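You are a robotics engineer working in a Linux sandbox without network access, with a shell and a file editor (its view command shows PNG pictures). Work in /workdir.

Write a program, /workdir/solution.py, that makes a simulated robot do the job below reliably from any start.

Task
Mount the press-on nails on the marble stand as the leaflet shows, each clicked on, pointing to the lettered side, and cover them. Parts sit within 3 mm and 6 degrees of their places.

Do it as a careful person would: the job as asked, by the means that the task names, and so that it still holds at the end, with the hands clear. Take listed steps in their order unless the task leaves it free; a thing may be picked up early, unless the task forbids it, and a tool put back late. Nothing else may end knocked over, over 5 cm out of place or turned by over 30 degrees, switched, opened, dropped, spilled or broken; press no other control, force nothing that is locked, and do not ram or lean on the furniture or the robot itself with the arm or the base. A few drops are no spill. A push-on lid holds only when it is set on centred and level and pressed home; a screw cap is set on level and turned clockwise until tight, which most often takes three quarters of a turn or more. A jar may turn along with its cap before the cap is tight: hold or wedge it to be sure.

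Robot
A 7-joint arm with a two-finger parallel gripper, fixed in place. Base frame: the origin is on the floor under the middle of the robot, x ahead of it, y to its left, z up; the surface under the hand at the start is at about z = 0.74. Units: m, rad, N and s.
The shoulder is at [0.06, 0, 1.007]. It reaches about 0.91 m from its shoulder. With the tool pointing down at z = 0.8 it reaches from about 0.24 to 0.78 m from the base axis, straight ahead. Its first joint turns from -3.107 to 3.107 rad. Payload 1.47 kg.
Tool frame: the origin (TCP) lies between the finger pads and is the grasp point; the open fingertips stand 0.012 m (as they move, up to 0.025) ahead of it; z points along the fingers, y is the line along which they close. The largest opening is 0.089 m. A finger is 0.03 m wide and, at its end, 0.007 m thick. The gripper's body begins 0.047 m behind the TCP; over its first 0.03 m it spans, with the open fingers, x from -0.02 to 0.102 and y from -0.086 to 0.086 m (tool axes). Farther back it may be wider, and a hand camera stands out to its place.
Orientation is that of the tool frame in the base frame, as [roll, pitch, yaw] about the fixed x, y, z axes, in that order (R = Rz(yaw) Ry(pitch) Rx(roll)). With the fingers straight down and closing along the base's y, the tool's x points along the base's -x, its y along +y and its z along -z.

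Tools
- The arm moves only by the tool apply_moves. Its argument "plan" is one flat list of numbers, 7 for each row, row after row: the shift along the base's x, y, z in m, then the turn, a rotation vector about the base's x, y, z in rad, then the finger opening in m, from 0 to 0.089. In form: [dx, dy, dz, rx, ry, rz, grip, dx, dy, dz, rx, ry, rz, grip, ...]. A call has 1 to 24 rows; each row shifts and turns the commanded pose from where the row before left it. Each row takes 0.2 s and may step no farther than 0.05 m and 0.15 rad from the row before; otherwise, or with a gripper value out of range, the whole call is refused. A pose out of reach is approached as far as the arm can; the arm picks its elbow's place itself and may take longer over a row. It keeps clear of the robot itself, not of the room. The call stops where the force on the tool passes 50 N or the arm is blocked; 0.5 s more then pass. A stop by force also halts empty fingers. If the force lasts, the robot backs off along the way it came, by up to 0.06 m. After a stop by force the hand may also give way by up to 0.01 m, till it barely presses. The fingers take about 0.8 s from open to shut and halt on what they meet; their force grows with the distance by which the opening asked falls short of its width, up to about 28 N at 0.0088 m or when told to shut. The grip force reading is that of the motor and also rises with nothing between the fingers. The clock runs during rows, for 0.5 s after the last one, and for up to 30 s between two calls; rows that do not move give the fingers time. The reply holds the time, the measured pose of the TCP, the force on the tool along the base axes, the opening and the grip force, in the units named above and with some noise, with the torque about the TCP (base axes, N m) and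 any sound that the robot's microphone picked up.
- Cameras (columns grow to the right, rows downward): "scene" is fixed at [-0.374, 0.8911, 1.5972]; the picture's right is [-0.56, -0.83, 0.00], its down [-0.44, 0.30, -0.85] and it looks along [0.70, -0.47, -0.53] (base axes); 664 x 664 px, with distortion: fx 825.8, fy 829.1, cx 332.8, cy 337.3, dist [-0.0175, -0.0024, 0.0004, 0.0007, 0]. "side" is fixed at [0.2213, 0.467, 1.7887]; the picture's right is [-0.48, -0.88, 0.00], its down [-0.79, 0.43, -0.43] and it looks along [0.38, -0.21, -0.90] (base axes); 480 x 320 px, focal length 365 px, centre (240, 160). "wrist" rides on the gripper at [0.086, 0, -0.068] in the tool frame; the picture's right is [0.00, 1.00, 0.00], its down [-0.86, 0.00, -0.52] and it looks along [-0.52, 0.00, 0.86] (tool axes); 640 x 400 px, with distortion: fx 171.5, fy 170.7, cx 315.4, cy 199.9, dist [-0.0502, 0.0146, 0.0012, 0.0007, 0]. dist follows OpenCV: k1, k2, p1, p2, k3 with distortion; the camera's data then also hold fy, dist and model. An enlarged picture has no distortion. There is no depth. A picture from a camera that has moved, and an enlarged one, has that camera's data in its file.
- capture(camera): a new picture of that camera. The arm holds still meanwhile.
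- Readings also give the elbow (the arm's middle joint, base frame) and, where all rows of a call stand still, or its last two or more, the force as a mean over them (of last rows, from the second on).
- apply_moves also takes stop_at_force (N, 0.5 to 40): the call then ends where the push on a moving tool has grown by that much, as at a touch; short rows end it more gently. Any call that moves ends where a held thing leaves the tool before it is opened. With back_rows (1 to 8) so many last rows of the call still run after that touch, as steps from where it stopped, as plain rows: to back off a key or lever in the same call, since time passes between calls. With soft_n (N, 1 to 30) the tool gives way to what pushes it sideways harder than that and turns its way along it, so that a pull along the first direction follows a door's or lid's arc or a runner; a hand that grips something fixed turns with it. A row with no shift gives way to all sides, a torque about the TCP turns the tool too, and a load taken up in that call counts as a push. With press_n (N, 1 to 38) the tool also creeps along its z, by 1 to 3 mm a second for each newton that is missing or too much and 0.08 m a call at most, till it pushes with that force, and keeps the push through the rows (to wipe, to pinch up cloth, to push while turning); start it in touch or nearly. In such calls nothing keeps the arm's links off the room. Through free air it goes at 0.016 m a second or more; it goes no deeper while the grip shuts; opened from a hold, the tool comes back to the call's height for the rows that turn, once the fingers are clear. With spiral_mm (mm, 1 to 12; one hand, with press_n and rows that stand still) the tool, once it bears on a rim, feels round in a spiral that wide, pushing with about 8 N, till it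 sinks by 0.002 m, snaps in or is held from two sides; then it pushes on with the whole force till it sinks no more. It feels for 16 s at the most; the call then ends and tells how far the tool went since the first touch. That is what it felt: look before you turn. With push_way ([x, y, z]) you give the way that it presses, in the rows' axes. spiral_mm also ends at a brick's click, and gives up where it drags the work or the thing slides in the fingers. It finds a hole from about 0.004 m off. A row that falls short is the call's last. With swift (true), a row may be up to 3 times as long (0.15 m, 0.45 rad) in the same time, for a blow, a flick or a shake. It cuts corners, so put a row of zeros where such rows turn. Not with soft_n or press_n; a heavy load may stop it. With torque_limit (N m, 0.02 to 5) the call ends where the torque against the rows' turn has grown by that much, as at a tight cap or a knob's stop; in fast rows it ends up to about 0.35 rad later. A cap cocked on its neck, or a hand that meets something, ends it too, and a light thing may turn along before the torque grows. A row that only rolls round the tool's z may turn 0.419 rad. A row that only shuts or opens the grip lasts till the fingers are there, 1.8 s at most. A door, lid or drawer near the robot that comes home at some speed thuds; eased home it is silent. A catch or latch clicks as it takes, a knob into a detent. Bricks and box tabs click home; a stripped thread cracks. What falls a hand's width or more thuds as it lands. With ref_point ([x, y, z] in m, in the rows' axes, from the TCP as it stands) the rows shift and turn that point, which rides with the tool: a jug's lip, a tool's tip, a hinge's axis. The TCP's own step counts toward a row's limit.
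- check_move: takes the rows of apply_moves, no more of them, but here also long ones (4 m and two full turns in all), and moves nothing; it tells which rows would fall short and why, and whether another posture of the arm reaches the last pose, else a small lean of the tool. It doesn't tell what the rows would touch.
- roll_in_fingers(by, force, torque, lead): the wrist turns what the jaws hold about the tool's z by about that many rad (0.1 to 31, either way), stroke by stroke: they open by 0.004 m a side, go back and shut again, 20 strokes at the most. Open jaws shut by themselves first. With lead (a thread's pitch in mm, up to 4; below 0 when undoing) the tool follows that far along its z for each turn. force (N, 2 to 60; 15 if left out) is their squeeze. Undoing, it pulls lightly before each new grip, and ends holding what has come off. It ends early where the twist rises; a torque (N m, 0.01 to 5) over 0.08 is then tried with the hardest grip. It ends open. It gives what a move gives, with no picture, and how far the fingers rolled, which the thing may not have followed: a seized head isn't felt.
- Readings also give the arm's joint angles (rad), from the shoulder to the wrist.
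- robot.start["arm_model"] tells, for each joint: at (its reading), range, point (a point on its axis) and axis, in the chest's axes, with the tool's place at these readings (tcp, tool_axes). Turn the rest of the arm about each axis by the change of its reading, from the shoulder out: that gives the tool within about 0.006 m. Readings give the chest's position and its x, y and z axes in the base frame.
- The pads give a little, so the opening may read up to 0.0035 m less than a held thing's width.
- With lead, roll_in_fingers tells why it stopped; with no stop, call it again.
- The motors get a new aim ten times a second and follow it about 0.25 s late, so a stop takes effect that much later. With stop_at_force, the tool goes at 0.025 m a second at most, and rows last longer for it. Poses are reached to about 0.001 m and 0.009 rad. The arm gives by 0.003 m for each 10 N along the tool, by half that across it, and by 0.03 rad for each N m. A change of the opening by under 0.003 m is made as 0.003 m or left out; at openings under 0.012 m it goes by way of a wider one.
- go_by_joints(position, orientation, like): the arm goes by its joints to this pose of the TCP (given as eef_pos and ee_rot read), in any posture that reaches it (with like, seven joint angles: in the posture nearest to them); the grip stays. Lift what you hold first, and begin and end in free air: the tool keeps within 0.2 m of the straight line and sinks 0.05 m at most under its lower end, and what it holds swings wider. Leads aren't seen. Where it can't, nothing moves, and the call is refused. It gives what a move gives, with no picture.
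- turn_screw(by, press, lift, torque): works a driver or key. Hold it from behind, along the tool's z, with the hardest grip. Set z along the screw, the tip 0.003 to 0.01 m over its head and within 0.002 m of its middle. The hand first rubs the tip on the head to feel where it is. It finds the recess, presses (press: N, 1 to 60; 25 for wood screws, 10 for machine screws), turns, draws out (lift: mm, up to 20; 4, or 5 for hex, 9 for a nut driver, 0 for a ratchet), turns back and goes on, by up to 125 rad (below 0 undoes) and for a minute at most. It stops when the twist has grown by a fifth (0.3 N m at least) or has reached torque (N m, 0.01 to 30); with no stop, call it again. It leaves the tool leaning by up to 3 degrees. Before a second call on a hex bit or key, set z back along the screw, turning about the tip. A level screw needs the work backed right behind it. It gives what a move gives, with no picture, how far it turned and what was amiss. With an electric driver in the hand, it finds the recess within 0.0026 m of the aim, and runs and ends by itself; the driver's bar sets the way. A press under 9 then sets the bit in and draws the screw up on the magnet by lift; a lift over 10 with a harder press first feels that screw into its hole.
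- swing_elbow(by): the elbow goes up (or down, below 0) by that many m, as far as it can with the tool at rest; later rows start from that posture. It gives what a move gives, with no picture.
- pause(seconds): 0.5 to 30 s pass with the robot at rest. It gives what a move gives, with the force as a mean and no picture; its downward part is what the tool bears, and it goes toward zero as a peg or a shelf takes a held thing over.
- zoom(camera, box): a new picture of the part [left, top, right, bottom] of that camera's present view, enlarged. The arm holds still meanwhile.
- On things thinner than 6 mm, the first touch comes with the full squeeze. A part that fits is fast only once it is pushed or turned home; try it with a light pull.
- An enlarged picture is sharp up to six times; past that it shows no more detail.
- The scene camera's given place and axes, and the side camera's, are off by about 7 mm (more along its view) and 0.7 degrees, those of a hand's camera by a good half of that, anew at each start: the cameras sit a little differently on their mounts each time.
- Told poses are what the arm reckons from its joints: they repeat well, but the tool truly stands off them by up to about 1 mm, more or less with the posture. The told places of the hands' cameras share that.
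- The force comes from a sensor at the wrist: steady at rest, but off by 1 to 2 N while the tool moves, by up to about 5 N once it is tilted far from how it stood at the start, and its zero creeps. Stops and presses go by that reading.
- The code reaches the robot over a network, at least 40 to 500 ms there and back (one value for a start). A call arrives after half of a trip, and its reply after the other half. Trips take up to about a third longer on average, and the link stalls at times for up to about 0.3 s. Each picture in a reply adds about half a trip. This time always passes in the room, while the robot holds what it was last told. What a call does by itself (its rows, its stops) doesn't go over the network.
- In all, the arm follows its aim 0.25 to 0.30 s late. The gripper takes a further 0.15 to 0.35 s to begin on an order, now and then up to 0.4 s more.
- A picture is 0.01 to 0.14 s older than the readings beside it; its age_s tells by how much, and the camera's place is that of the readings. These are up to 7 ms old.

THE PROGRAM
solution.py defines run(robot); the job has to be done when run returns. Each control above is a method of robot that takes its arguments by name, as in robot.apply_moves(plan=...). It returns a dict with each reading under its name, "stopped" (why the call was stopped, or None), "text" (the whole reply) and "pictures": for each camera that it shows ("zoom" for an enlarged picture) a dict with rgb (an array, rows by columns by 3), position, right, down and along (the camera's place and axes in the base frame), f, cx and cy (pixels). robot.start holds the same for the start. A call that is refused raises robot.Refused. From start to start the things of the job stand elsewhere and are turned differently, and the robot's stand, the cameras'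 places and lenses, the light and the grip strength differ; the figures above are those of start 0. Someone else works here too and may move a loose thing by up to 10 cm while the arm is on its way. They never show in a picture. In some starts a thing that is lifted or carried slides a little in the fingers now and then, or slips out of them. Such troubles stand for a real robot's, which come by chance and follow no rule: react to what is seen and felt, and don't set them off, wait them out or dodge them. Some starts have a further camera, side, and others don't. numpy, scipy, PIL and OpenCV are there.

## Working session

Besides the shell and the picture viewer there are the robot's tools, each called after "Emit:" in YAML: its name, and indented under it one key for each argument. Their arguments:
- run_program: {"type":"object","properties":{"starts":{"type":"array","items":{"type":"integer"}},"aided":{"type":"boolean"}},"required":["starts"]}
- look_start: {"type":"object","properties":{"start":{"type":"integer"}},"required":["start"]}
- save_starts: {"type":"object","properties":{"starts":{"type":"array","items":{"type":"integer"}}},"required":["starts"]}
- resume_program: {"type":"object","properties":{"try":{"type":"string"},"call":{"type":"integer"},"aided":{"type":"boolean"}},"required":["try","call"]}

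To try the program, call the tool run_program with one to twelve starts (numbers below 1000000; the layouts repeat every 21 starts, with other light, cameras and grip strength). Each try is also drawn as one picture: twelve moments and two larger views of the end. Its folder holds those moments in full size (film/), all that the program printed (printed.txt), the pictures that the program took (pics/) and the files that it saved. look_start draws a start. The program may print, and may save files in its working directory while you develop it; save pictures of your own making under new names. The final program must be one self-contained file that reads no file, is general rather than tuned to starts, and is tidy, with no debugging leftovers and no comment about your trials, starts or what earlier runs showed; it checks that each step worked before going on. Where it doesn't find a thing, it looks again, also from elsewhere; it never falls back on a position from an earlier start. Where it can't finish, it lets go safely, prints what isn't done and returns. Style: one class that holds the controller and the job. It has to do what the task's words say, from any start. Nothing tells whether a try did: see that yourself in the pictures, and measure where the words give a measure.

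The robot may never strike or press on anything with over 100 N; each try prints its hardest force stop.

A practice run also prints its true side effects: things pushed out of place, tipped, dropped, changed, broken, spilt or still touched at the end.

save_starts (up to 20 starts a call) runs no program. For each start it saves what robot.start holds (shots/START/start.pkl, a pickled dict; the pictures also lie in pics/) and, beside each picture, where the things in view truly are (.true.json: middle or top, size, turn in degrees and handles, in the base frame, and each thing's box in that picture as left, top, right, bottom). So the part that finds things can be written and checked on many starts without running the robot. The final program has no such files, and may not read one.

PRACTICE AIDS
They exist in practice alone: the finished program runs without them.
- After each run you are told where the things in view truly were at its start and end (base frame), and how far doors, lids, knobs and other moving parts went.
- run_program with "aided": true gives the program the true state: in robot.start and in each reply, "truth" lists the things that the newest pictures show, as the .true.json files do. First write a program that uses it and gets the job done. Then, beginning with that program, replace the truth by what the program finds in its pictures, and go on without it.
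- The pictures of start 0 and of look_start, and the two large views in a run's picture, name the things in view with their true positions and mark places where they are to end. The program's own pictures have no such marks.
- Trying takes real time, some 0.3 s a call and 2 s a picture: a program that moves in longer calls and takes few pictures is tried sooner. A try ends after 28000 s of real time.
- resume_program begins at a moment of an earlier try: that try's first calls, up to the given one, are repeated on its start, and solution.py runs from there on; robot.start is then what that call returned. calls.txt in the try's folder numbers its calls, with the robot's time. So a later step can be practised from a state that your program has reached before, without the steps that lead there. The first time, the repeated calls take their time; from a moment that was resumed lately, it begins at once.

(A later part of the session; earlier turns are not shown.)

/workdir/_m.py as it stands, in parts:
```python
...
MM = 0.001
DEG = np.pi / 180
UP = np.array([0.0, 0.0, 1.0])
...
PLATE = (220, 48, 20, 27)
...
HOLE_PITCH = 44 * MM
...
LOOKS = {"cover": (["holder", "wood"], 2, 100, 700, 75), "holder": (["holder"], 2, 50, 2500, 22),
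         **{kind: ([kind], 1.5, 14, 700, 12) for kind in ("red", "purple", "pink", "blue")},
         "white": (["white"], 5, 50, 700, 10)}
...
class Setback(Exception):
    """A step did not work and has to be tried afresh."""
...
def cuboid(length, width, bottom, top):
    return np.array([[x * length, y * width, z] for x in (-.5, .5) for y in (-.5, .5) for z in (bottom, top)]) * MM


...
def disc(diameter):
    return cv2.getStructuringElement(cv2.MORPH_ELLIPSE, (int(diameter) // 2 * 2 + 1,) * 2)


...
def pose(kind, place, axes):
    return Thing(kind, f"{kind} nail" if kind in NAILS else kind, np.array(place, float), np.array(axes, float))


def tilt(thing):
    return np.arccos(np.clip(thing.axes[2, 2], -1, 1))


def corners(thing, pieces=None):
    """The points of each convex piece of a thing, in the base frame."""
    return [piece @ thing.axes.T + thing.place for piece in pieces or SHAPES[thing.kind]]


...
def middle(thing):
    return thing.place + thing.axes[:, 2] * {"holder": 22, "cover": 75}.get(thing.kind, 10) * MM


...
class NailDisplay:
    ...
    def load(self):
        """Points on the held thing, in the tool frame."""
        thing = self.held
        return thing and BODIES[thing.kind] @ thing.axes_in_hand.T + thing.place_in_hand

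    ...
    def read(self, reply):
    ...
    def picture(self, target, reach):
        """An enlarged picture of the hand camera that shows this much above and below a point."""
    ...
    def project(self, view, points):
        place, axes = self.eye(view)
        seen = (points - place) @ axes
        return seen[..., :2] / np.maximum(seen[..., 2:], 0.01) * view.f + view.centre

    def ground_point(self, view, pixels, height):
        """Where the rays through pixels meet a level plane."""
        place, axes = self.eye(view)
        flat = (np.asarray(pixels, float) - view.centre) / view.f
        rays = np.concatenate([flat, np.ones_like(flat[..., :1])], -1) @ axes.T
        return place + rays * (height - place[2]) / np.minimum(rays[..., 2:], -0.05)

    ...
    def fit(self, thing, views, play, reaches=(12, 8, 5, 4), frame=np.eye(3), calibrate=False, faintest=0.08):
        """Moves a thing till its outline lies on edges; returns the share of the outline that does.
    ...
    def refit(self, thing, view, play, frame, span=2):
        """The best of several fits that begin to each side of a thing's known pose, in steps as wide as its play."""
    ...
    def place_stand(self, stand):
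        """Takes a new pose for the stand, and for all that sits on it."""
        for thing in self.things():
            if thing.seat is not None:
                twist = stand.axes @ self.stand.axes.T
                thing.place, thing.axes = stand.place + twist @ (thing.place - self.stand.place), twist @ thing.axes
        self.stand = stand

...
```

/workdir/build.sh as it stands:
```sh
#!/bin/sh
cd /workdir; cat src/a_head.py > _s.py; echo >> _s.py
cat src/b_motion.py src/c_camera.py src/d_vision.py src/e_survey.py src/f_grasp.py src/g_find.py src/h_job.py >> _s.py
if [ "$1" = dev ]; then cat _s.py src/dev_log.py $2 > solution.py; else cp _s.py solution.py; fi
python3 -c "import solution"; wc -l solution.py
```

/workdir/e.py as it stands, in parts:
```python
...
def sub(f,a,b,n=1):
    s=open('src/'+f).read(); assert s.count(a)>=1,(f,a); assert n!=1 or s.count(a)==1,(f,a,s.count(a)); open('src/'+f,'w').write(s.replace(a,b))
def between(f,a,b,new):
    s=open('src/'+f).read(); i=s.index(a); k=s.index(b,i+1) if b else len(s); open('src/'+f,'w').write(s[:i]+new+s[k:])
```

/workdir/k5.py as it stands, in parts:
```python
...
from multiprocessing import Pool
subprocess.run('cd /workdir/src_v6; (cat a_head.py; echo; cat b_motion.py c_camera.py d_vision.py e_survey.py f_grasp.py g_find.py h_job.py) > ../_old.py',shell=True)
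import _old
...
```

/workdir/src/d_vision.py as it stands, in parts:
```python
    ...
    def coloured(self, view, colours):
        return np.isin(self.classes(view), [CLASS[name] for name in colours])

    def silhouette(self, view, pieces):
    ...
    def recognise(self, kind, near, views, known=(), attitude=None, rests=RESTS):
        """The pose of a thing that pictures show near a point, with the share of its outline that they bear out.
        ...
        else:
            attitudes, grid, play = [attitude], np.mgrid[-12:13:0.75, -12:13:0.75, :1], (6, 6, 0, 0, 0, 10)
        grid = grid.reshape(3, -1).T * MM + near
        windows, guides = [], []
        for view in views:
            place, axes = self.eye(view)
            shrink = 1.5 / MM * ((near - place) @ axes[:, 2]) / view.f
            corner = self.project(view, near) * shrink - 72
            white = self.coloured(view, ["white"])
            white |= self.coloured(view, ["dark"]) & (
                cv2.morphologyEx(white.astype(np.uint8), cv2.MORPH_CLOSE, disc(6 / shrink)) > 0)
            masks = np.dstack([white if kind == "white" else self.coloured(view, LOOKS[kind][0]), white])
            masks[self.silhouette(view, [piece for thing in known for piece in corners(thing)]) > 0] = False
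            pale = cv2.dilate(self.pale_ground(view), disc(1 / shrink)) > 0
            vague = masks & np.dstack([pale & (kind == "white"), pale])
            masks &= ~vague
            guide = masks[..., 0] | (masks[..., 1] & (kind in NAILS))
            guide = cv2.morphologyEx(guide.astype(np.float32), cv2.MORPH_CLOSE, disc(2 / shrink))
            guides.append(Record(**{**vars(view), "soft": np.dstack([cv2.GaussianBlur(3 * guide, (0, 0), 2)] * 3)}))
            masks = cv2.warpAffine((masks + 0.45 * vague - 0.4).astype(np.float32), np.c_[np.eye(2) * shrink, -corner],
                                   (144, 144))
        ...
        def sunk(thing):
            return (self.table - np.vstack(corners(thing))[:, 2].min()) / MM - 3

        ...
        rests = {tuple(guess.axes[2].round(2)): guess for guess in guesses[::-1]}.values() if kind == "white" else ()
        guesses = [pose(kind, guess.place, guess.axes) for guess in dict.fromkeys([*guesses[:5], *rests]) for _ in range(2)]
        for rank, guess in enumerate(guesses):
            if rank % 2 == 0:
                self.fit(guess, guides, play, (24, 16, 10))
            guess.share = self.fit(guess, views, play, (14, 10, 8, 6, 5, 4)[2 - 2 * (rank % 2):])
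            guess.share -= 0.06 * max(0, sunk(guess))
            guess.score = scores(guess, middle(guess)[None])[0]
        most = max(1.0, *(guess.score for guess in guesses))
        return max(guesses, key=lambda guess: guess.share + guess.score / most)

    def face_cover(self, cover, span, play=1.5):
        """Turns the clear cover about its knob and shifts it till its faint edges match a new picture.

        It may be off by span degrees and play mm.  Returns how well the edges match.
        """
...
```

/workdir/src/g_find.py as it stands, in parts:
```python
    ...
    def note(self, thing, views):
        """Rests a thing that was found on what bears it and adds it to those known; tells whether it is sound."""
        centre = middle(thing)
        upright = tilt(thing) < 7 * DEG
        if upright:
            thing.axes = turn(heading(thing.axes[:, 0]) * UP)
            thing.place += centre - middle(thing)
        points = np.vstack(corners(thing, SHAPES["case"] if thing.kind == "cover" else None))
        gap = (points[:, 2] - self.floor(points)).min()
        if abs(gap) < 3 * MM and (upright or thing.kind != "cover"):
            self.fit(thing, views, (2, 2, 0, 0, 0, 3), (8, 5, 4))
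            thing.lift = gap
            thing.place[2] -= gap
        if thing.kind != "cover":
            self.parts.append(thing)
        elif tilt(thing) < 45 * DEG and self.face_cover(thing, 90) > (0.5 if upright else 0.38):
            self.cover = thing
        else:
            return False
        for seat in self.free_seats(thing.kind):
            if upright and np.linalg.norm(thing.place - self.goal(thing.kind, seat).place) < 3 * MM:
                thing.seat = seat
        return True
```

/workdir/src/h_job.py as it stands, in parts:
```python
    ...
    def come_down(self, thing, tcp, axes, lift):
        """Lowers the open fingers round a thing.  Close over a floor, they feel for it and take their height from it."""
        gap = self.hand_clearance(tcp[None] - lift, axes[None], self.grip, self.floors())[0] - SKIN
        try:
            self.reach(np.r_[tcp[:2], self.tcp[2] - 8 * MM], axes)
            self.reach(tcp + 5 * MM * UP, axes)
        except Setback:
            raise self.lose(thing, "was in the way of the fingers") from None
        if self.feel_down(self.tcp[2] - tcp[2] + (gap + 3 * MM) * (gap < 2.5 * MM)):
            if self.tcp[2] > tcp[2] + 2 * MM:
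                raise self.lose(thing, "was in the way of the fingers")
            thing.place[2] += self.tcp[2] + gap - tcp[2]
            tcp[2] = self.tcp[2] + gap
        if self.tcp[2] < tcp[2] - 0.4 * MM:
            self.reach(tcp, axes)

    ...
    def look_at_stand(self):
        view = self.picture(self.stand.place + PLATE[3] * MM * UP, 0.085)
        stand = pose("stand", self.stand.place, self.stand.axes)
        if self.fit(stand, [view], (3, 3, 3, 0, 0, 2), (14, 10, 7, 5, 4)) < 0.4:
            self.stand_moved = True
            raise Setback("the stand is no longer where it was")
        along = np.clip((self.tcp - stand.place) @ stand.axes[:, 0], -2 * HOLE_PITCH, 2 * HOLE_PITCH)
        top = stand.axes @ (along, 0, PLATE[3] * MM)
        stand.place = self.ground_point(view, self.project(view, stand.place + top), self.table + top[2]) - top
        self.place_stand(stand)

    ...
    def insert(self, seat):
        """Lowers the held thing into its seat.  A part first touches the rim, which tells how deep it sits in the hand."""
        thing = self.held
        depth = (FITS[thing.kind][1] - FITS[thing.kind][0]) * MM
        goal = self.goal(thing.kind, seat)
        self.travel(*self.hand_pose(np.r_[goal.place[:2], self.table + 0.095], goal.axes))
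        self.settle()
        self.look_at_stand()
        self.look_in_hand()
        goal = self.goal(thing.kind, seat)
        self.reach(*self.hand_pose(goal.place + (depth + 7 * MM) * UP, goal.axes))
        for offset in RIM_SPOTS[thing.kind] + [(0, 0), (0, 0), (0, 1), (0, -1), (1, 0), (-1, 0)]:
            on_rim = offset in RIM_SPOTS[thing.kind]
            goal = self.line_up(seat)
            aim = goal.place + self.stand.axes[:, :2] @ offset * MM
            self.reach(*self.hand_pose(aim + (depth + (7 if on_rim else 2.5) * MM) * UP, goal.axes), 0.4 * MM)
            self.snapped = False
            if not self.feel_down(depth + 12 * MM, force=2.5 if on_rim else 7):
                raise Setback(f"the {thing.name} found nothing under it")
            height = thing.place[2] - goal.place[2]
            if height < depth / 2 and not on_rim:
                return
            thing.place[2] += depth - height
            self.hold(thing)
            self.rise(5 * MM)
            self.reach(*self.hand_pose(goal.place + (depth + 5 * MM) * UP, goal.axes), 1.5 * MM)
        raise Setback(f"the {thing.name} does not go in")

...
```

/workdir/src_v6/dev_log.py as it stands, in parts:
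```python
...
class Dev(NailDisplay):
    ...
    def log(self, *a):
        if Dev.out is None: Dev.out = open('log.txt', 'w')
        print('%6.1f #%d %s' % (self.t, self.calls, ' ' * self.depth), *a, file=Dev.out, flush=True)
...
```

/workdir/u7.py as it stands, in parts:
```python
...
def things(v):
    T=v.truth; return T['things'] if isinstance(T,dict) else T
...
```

View /workdir/m.png

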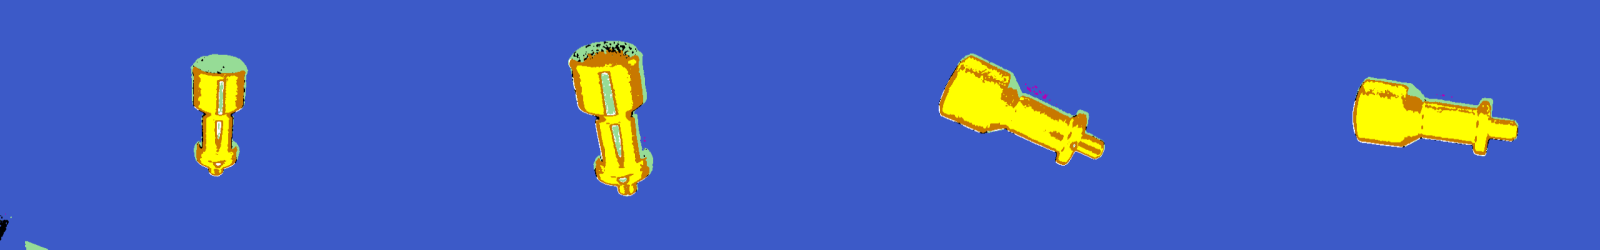

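```bash
cd /workdir; cat > k11.py <<'E'
from u7 import *
run='025_start49'; j=None
for a,b in ((85,86),(87,88),(99,100),(101,102),(103,104),(117,118),(119,120)):
    j,va=load(run,a,j); j,vb=load(run,b,j); out=[]
    for V in ([va],[vb],[va,vb]):
        best=None
        for dx,dy in product((-3,0,3),repeat=2):
            h=pose('holder',(.4025+dx*MM,.1531+dy*MM,.7488),Rotation.from_euler('xyz',(92,0,-151),degrees=True).as_matrix())
            h.share=j.fit(h,V,(6,6,6,20,20,20),(20,14,10,8,6,5,4)); best=h if best is None or h.share>best.share else best
        out.append('%s %.2f'%((middle(best)*1e3).round(1),best.share))
    print(a,b,*out,va.joints if hasattr(va,'joints') else j.joints)
E
python3 k11.py
```

```text
85 86 [390.1 172.6 748.2] 0.69 [388.9 172.1 746.9] 0.80 [389.  173.4 744.9] 0.57 [-0.48 -0.53  1.03  2.73  0.61  0.79  1.08]
87 88 [389.  173.7 747.8] 0.73 [388.8 173.  747. ] 0.64 [389.9 173.9 745.5] 0.50 [-0.55 -0.48  1.22  2.62  0.62  0.81  2.26]
99 100 [390.4 175.2 747.9] 0.74 [390.4 174.7 749.3] 0.55 [390.2 174.8 749.3] 0.51 [-1.06 -1.75  1.26  2.43  1.43  1.92  2.1 ]
101 102 [390.3 173.8 749.2] 0.71 [390.  173.7 749.8] 0.80 [390.2 173.9 749.3] 0.74 [-1.03 -1.92  1.23  2.61  1.44  2.03  0.92]
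103 104 [391.6 173.4 749.6] 0.75 [391.2 173.2 749.9] 0.71 [391.  173.6 749. ] 0.65 [-1.14 -1.55  1.3   2.59  1.34  1.68 -0.25]
117 118 [389.7 172.1 747.1] 0.71 [391.  172.2 746.9] 0.71 [390.7 172.3 746.9] 0.44 [ 2.13 -0.7  -1.46  2.44 -0.84  1.01 -2.23]
119 120 [392.8 171.2 743.6] 0.80 [391.5 172.6 748.2] 0.75 [391.6 171.7 746.8] 0.58 [ 2.23 -0.7  -1.63  2.3  -0.85  0.99 -1.3 ]
```

```bash
cd /workdir; cat > k12.py <<'E'
from e import *
between('d_vision.py','''            white = self.coloured(view, ["white"])
            white |=''','''            masks[self.silhouette(view, [piece for thing in known''','''            white, own = self.coloured(view, ["white"]), self.coloured(view, LOOKS[kind][0])
            white |= self.coloured(view, ["dark"]) & (
                cv2.morphologyEx(white.astype(np.uint8), cv2.MORPH_CLOSE, disc(6 / shrink)) > 0)
            if kind == "holder":
                boards = self.silhouette(view, [corners(board, [cuboid(295, 105, 0, 8)])[0] for board in self.boards])
                own |= self.coloured(view, ["wood"]) & (cv2.dilate(own.astype(np.uint8), disc(6 / shrink)) > boards)
            masks = np.dstack([white if kind == "white" else own, white])
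''')
sub('d_vision.py','''        most = max(1.0, *(guess.score for guess in guesses))
        return max(guesses, key=lambda guess: guess.share + guess.score / most)
''','''        most = max(1.0, *(guess.score for guess in guesses))
        best = max(guesses, key=lambda guess: guess.share + guess.score / most)
        if len(views) > 1 and sunk(best) < 1:
            apart = [self.fit(pose(kind, best.place, best.axes), [view], (.4, .4, .4, 0, 0, 0), (6, 5, 4)) for view in views]
            best.share = max(best.share, np.mean(apart) - 0.05)
        return best
''')
E
python3 k12.py; cat > k13.py <<'E'
from u7 import *
import re,glob,sys
from multiprocessing import Pool
def one(run):
    L=open('runs/'+run+'/log.txt').read(); j=None; out=[]; seen=set()
    for a,b,kind,rest in re.findall(r'recognise \[v(\d+) v(\d+)\] <(\w+) ([^\n]*)',L):
        if (a,kind) in seen or kind=='cover': continue
        seen.add((a,kind))
        x=[float(q) for q in re.findall(r'-?\d+\.\d*',rest)]
        if kind!='holder' and x[6]>.7: continue
        old=pose(kind,np.array(x[:3])*MM,Rotation.from_euler('xyz',x[3:6],degrees=True).as_matrix()); near=middle(old)-np.array(x[7:10])*MM
        j,va=load(run,int(a),j); j,vb=load(run,int(b),j)
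        r=j.recognise(kind,near,[va,vb],j.things()+[j.leaflet])
        T=[np.array(q['centre']) for q in things(vb) if kind in q['name'] and 'board' not in q['name'] and 'towel' not in q['name']]
        err=lambda t: min([np.linalg.norm(c-middle(t))*1e3 for c in T],default=99)
        out.append((run,a,kind,x[6],err(old),r.share,err(r),tilt(old)/DEG,tilt(r)/DEG))
    return out
if __name__=='__main__':
    R=sum(Pool(2).map(one,sorted(d[5:] for d in glob.glob('runs/02[345]_*') if d[5:]!='024_start37')),[])
    pickle.dump(R,open('k13.pkl','wb')); print(len(R))
    for r in R:
        if (r[3]>.55)!=(r[5]>.55) or r[5]>.55 and (r[6]>5.5 or abs(r[7]-r[8])>10) or r[5]<r[3]-.08: print(*r[:3],np.array(r[3:]))
E
time python3 k13.py
```

```text
350
023_start21 82 holder [0.44 2.09 0.78 2.43 6.72 0.27]
023_start24 83 holder [ 0.22  6.63  0.77  2.91 82.31  0.24]
023_start28 44 holder [ 0.43  2.21  0.82  1.3  80.99 80.19]
023_start29 67 holder [0.4  1.5  0.78 1.77 8.98 0.35]
023_start29 69 holder [0.38 1.8  0.66 1.64 9.4  0.31]
023_start29 71 holder [0.45 2.68 0.7  1.24 8.61 0.15]
023_start29 100 holder [-0.3  13.26  0.58  2.24 96.79 91.86]
023_start29 102 holder [  0.1    4.03   0.56   1.31 104.12  92.21]
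023_start29 107 holder [ 0.53  1.82  0.59  1.73 91.97 91.59]
023_start29 109 holder [  0.12   4.07   0.56   1.56 100.5   92.2 ]
023_start29 111 holder [-0.37 12.8   0.6   2.3  99.86 92.26]
023_start29 120 holder [ 0.3   3.12  0.68  2.9  92.79 91.66]
023_start29 125 holder [0.27 1.05 0.67 2.96 8.67 0.48]
023_start29 127 holder [ 0.37  0.77  0.72  3.04 12.3   0.68]
023_start29 129 holder [ 0.35  2.22  0.73  2.48 14.41  0.68]
024_start44 65 holder [ 0.31  3.19  0.7   1.86 90.6  80.77]
024_start44 116 holder [ 0.02 11.66  0.75  1.86 89.51 92.06]
025_start49 20 holder [ 0.84  6.41  0.83  6.45 91.76 91.72]
025_start49 22 holder [0.62 8.77 0.75 8.78 0.73 0.68]
025_start49 24 holder [0.76 8.03 0.8  8.01 0.5  0.43]
025_start49 26 holder [0.65 7.93 0.78 7.78 0.64 0.71]
025_start49 28 holder [ 0.57 10.25  0.61 10.2   0.54  0.64]
025_start49 53 holder [0.81 6.54 0.8  6.54 0.1  0.11]
025_start49 62 holder [0.84 5.73 0.84 5.72 0.3  0.3 ]
025_start49 71 holder [0.83 7.19 0.83 7.22 0.32 0.29]
025_start49 85 holder [ 0.12 11.18  0.58  5.62 97.57 90.68]
025_start49 89 holder [-0.16 13.24  0.72  3.46 84.54 92.41]
025_start49 99 holder [ 0.49  1.35  0.61  1.34 90.6  89.95]
025_start49 101 holder [ 0.29  2.97  0.71  1.01 90.7  91.54]
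025_start49 103 holder [ 0.26 10.56  0.69  1.07 92.12 91.58]
025_start49 117 holder [ 0.36  3.62  0.62  3.51 95.76 95.39]
025_start49 119 holder [ 0.53  4.07  0.61  4.09 94.69 94.86]
025_start49 129 holder [0.43 2.09 0.67 1.19 8.35 0.71]
025_start49 131 holder [0.48 4.63 0.61 3.4  8.38 0.36]
real	2m18.674s
user	3m56.318s
sys	0m0.449s
```

```bash
cd /workdir; cat > k14.py <<'E'
from e import *
between('h_job.py','''        stand = pose("stand", self.stand.place, self.stand.axes)
''','''            self.stand_moved = True''','''        stand, play = pose("stand", self.stand.place, self.stand.axes), (3, 3, 3, 0, 0, 2)
        stand.share = self.fit(stand, [view], play, (14, 10, 7, 5, 4))
        if stand.share < 0.65:
            wider = self.refit(self.stand, view, play, self.stand.axes, 4)
            stand = wider if wider.share > max(0.7, stand.share + 0.15) else stand
        if stand.share < 0.4:
''')
sub('h_job.py','''            if self.tcp[2] > tcp[2] + 2 * MM:''','''            if self.tcp[2] + gap > tcp[2] + 5.5 * MM:''')
sub('h_job.py','''force=2.5 if on_rim else 7):''','''force=2.5 if on_rim or thing is self.cover else 7):''')
sub('g_find.py','if abs(gap) < 3 * MM and (upright','if abs(gap) < 6 * MM and (upright')
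E
python3 k14.py; cat > k15.py <<'E'
from u7 import *
import re,glob,sys
for d in sorted(glob.glob('runs/02[345]_*')):
    run=d[5:]; L=open(d+'/log.txt').read(); j=None
    if run=='024_start37': continue
    for n,s in re.findall(r'fit stand \[v(\d+)\] s([0-9.]+)',L):
        if float(s)>=.65: continue
        j,v=load(run,int(n),j); j.picture=lambda *a: v; a=j.stand.place.copy()
        w=j.refit(j.stand,v,(3,3,3,0,0,2),j.stand.axes,4)
        T=[np.array(q['centre']) for q in things(v) if 'marble' in q['name']]
        try: j.look_at_stand(); r='ok'
        except Setback: r='moved'
        print(run,n,j.held and j.held.kind,s,'%.2f'%w.share,r,'before',((a-T[0])*1e3)[:2].round(1),'after',((j.stand.place-T[0])*1e3)[:2].round(1))
E
python3 k15.py; grep -h "feel_down [45]\.[0-9] True" runs/02[345]*/log.txt | wc -l
```

```text
023_start23 169 cover 0.48 0.70 ok before [-1.1 -0.2] after [ 1.7 -0.1]
023_start26 149 cover 0.64 0.77 ok before [-0.9 -0.3] after [-0.5 -0.4]
023_start28 97 red 0.62 0.88 ok before [-0.5  0.4] after [-0.7  0. ]
023_start28 140 red 0.63 0.85 ok before [-0.6  0.4] after [-0.6 -0. ]
023_start30 129 cover 0.59 0.75 ok before [-1.   0.2] after [ 8.8 -0. ]
025_start40 146 cover 0.49 0.79 ok before [-0.8 -0.7] after [-1.2 -0.7]
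025_start47 129 cover 0.61 0.73 ok before [-0.5  0.2] after [ 0.1 -0.1]
025_start47 132 cover 0.62 0.62 ok before [ 0.1 -0.1] after [3.2 0.1]
025_start47 135 cover 0.57 0.71 ok before [3.2 0.1] after [ 4.1 -0. ]
025_start47 138 cover 0.53 0.67 ok before [ 4.1 -0. ] after [ 0.8 -0.1]
025_start47 144 cover 0.46 0.61 ok before [-0.2  0.2] after [0.7 0.2]
025_start49 127 holder 0.37 0.92 ok before [-3.6  1.9] after [3.5 0.3]
025_start49 136 holder 0.33 0.91 ok before [-3.6  1.9] after [3.3 0.1]
025_start49 154 red 0.33 0.88 ok before [3.6 0.7] after [-2.7  1.5]
025_start49 169 red 0.59 0.87 ok before [-3.1  3. ] after [-2.7  1.6]
025_start51 128 cover 0.57 0.76 ok before [-1.1 -0.1] after [-0.6 -2.4]
025_start53 139 cover 0.54 0.81 ok before [-1. -0.] after [-1.3 -0.2]
4
```

```bash
cd /workdir; cat > k16.py <<'E'
from e import *
between('h_job.py','''    def look_at_stand(self):''','''    def look_at_seat''','''    def look_at_stand(self):
        """Checks that the stand is still there and, unless the cover's edges are close to its own, corrects its place."""
        view = self.picture(self.stand.place + PLATE[3] * MM * UP, 0.085)
        veiled = self.cover and np.linalg.norm(self.cover.place - self.stand.place) < 0.06
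        stand, play = pose("stand", self.stand.place, self.stand.axes), (3, 3, 3, 0, 0, 2)
        stand.share = self.fit(stand, [view], play, (14, 10, 7, 5, 4))
        if stand.share < 0.65:
            wider = self.refit(self.stand, view, play, self.stand.axes, 4)
            stand = wider if wider.share > max(0.6, stand.share + 0.15) else stand
        if stand.share < 0.4:
            self.stand_moved = True
            raise Setback("the stand is no longer where it was")
        if not veiled:
            along = np.clip((self.tcp - stand.place) @ stand.axes[:, 0], -2 * HOLE_PITCH, 2 * HOLE_PITCH)
            top = stand.axes @ (along, 0, PLATE[3] * MM)
            stand.place = self.ground_point(view, self.project(view, stand.place + top), self.table + top[2]) - top
            self.place_stand(stand)

''')
E
python3 k16.py; cat > k17.py <<'E'
from u7 import *
import re,glob,sys
for d in sorted(glob.glob('runs/02[345]_*')):
    run=d[5:]; L=open(d+'/log.txt').read(); j=None; o=[]
    if run=='024_start37': continue
    for n,s in re.findall(r'fit stand \[v(\d+)\] s([0-9.]+)',L)[-3:]:
        j,v=load(run,int(n),j); j.picture=lambda *a: v; a=j.stand.place.copy()
        T=[np.array(q['centre']) for q in things(v) if 'marble' in q['name']]
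        try: j.look_at_stand(); r=''
        except Setback: r='moved'
        if T: o.append('%s %s %s%s'%(j.held and j.held.kind,s,((j.stand.place-T[0])*1e3)[:2].round(1),r))
    print(run,*o,sep=' | ')
E
python3 k17.py
```

```text
023_start21 | None 0.83 [-0.4 -0.1] | cover 0.83 [-0.1 -0. ] | cover 0.83 [-0.1 -0. ]
023_start22 | None 0.85 [-1.4 -0.3] | cover 0.83 [-1.1 -0. ] | cover 0.86 [-1.1 -0. ]
023_start23 | cover 0.84 [-1.9 -0.5] | cover 0.65 [-1.9 -0.5] | cover 0.48 [-1.1 -0.2]
023_start24 | None 0.83 [-1.   0.8] | cover 0.79 [-0.8  0.7] | cover 0.81 [-0.8  0.7]
023_start25 | None 0.85 [-0.7 -0.5] | cover 0.85 [-0.2 -0.9] | cover 0.85 [-0.2 -0.9]
023_start26 | None 0.84 [-1.  -0.2] | cover 0.85 [-0.9 -0.3] | cover 0.64 [-0.9 -0.3]
023_start27 | None 0.82 [-0.6  0.2] | cover 0.80 [-0.6  0.4] | cover 0.82 [-0.6  0.4]
023_start28 | None 0.83 [-0.4  0.2] | cover 0.82 [-0.3 -0.2] | cover 0.83 [-0.3 -0.2]
023_start29 | None 0.84 [-0.9 -0.2] | cover 0.80 [-0.5 -0.3] | cover 0.82 [-0.5 -0.3]
023_start30 | None 0.85 [-1.6  0.2] | cover 0.86 [-1.   0.2] | cover 0.59 [-1.   0.2]
023_start31 | None 0.83 [ 0.2 -0.3] | cover 0.83 [ 0.6 -0.3] | cover 0.81 [ 0.6 -0.3]
023_start32 | None 0.85 [-2.  -0.1] | cover 0.88 [-1.9 -0.1] | cover 0.83 [-1.9 -0.1]
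024_start33 | None 0.83 [-1.1 -0.5] | cover 0.80 [-0.9 -0.5] | cover 0.79 [-0.9 -0.5]
024_start34 | None 0.83 [-0.6  1.3] | cover 0.84 [0.  1.3] | cover 0.82 [0.  1.3]
024_start35 | None 0.83 [-1.6 -0.8] | cover 0.84 [-1.8 -1.1] | cover 0.81 [-1.8 -1.1]
024_start36 | None 0.69 [-2.2 -0.3] | None 0.70 [-2.3 -0.3] | None 0.69 [-2.1 -0.3]
024_start38 | None 0.82 [-0.7  1.2] | cover 0.83 [-0.8  1. ] | cover 0.80 [-0.8  1. ]
024_start39 | None 0.83 [-0.9  0.2] | cover 0.81 [-0.8  0.2] | cover 0.80 [-0.8  0.2]
024_start40 | None 0.80 [-1.2 -0.8] | blue 0.80 [-0.9 -0.9] | pink 0.88 [-1.2 -1.1]
024_start42 | None 0.83 [-0.7  0.4] | cover 0.84 [-0.4  0.4] | cover 0.81 [-0.4  0.4]
024_start43 | None 0.83 [-0.4 -0.2] | cover 0.83 [-0.1 -0.3] | cover 0.81 [-0.1 -0.3]
024_start44 | holder 0.93 [-0.7 -0. ] | holder 0.92 [-0.8  0.2] | holder 0.92 [-0.9  0.1]
024_start45 | None 0.82 [-0.5  1.6] | cover 0.80 [-0.4  1.6] | cover 0.81 [-0.4  1.6]
025_start36 | None 0.82 [-1.8  0.2] | cover 0.81 [-2.   0.1] | cover 0.83 [-2.   0.1]
025_start37 | None 0.82 [-2.5 -0.2] | cover 0.83 [-2.5 -0.2] | cover 0.79 [-2.5 -0.2]
025_start40 | None 0.82 [-1.1 -0.7] | cover 0.84 [-0.8 -0.7] | cover 0.49 [-0.8 -0.7]
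025_start44 | None 0.84 [-1.5 -0. ] | cover 0.82 [-1.3 -0.2] | cover 0.75 [-1.3 -0.2]
025_start46 | None 0.84 [-0.5  0.3] | cover 0.83 [-0.1  0.1] | cover 0.83 [-0.1  0.1]
025_start47 | None 0.84 [-0.4  0.1] | cover 0.83 [-0.2  0.3] | cover 0.68 [-0.2  0.3]
025_start48 | None 0.80 [-0.5  0.9] | cover 0.84 [-0.3  0.9] | cover 0.80 [-0.3  0.9]
025_start49 | None 0.86 [ 1.5 -0. ] | cover 0.86 [-2.   2.4] | cover 0.84 [-2.   2.4]
025_start50 | None 0.83 [-0.5 -0. ] | cover 0.81 [-0.6  0. ] | cover 0.82 [-0.6  0. ]
025_start51 | None 0.82 [-1.4 -0.2] | cover 0.80 [-1.1 -0.1] | cover 0.57 [-1.1 -0.1]
025_start52 | None 0.85 [-1.6  0.6] | cover 0.81 [-1.6  0.7] | cover 0.79 [-1.6  0.7]
025_start53 | None 0.83 [-1.4 -0.2] | cover 0.84 [-1. -0.] | cover 0.54 [-1. -0.]
```

```bash
cd /workdir; ./build.sh dev; cp -r src src_v7
```

```text
1918 solution.py
```

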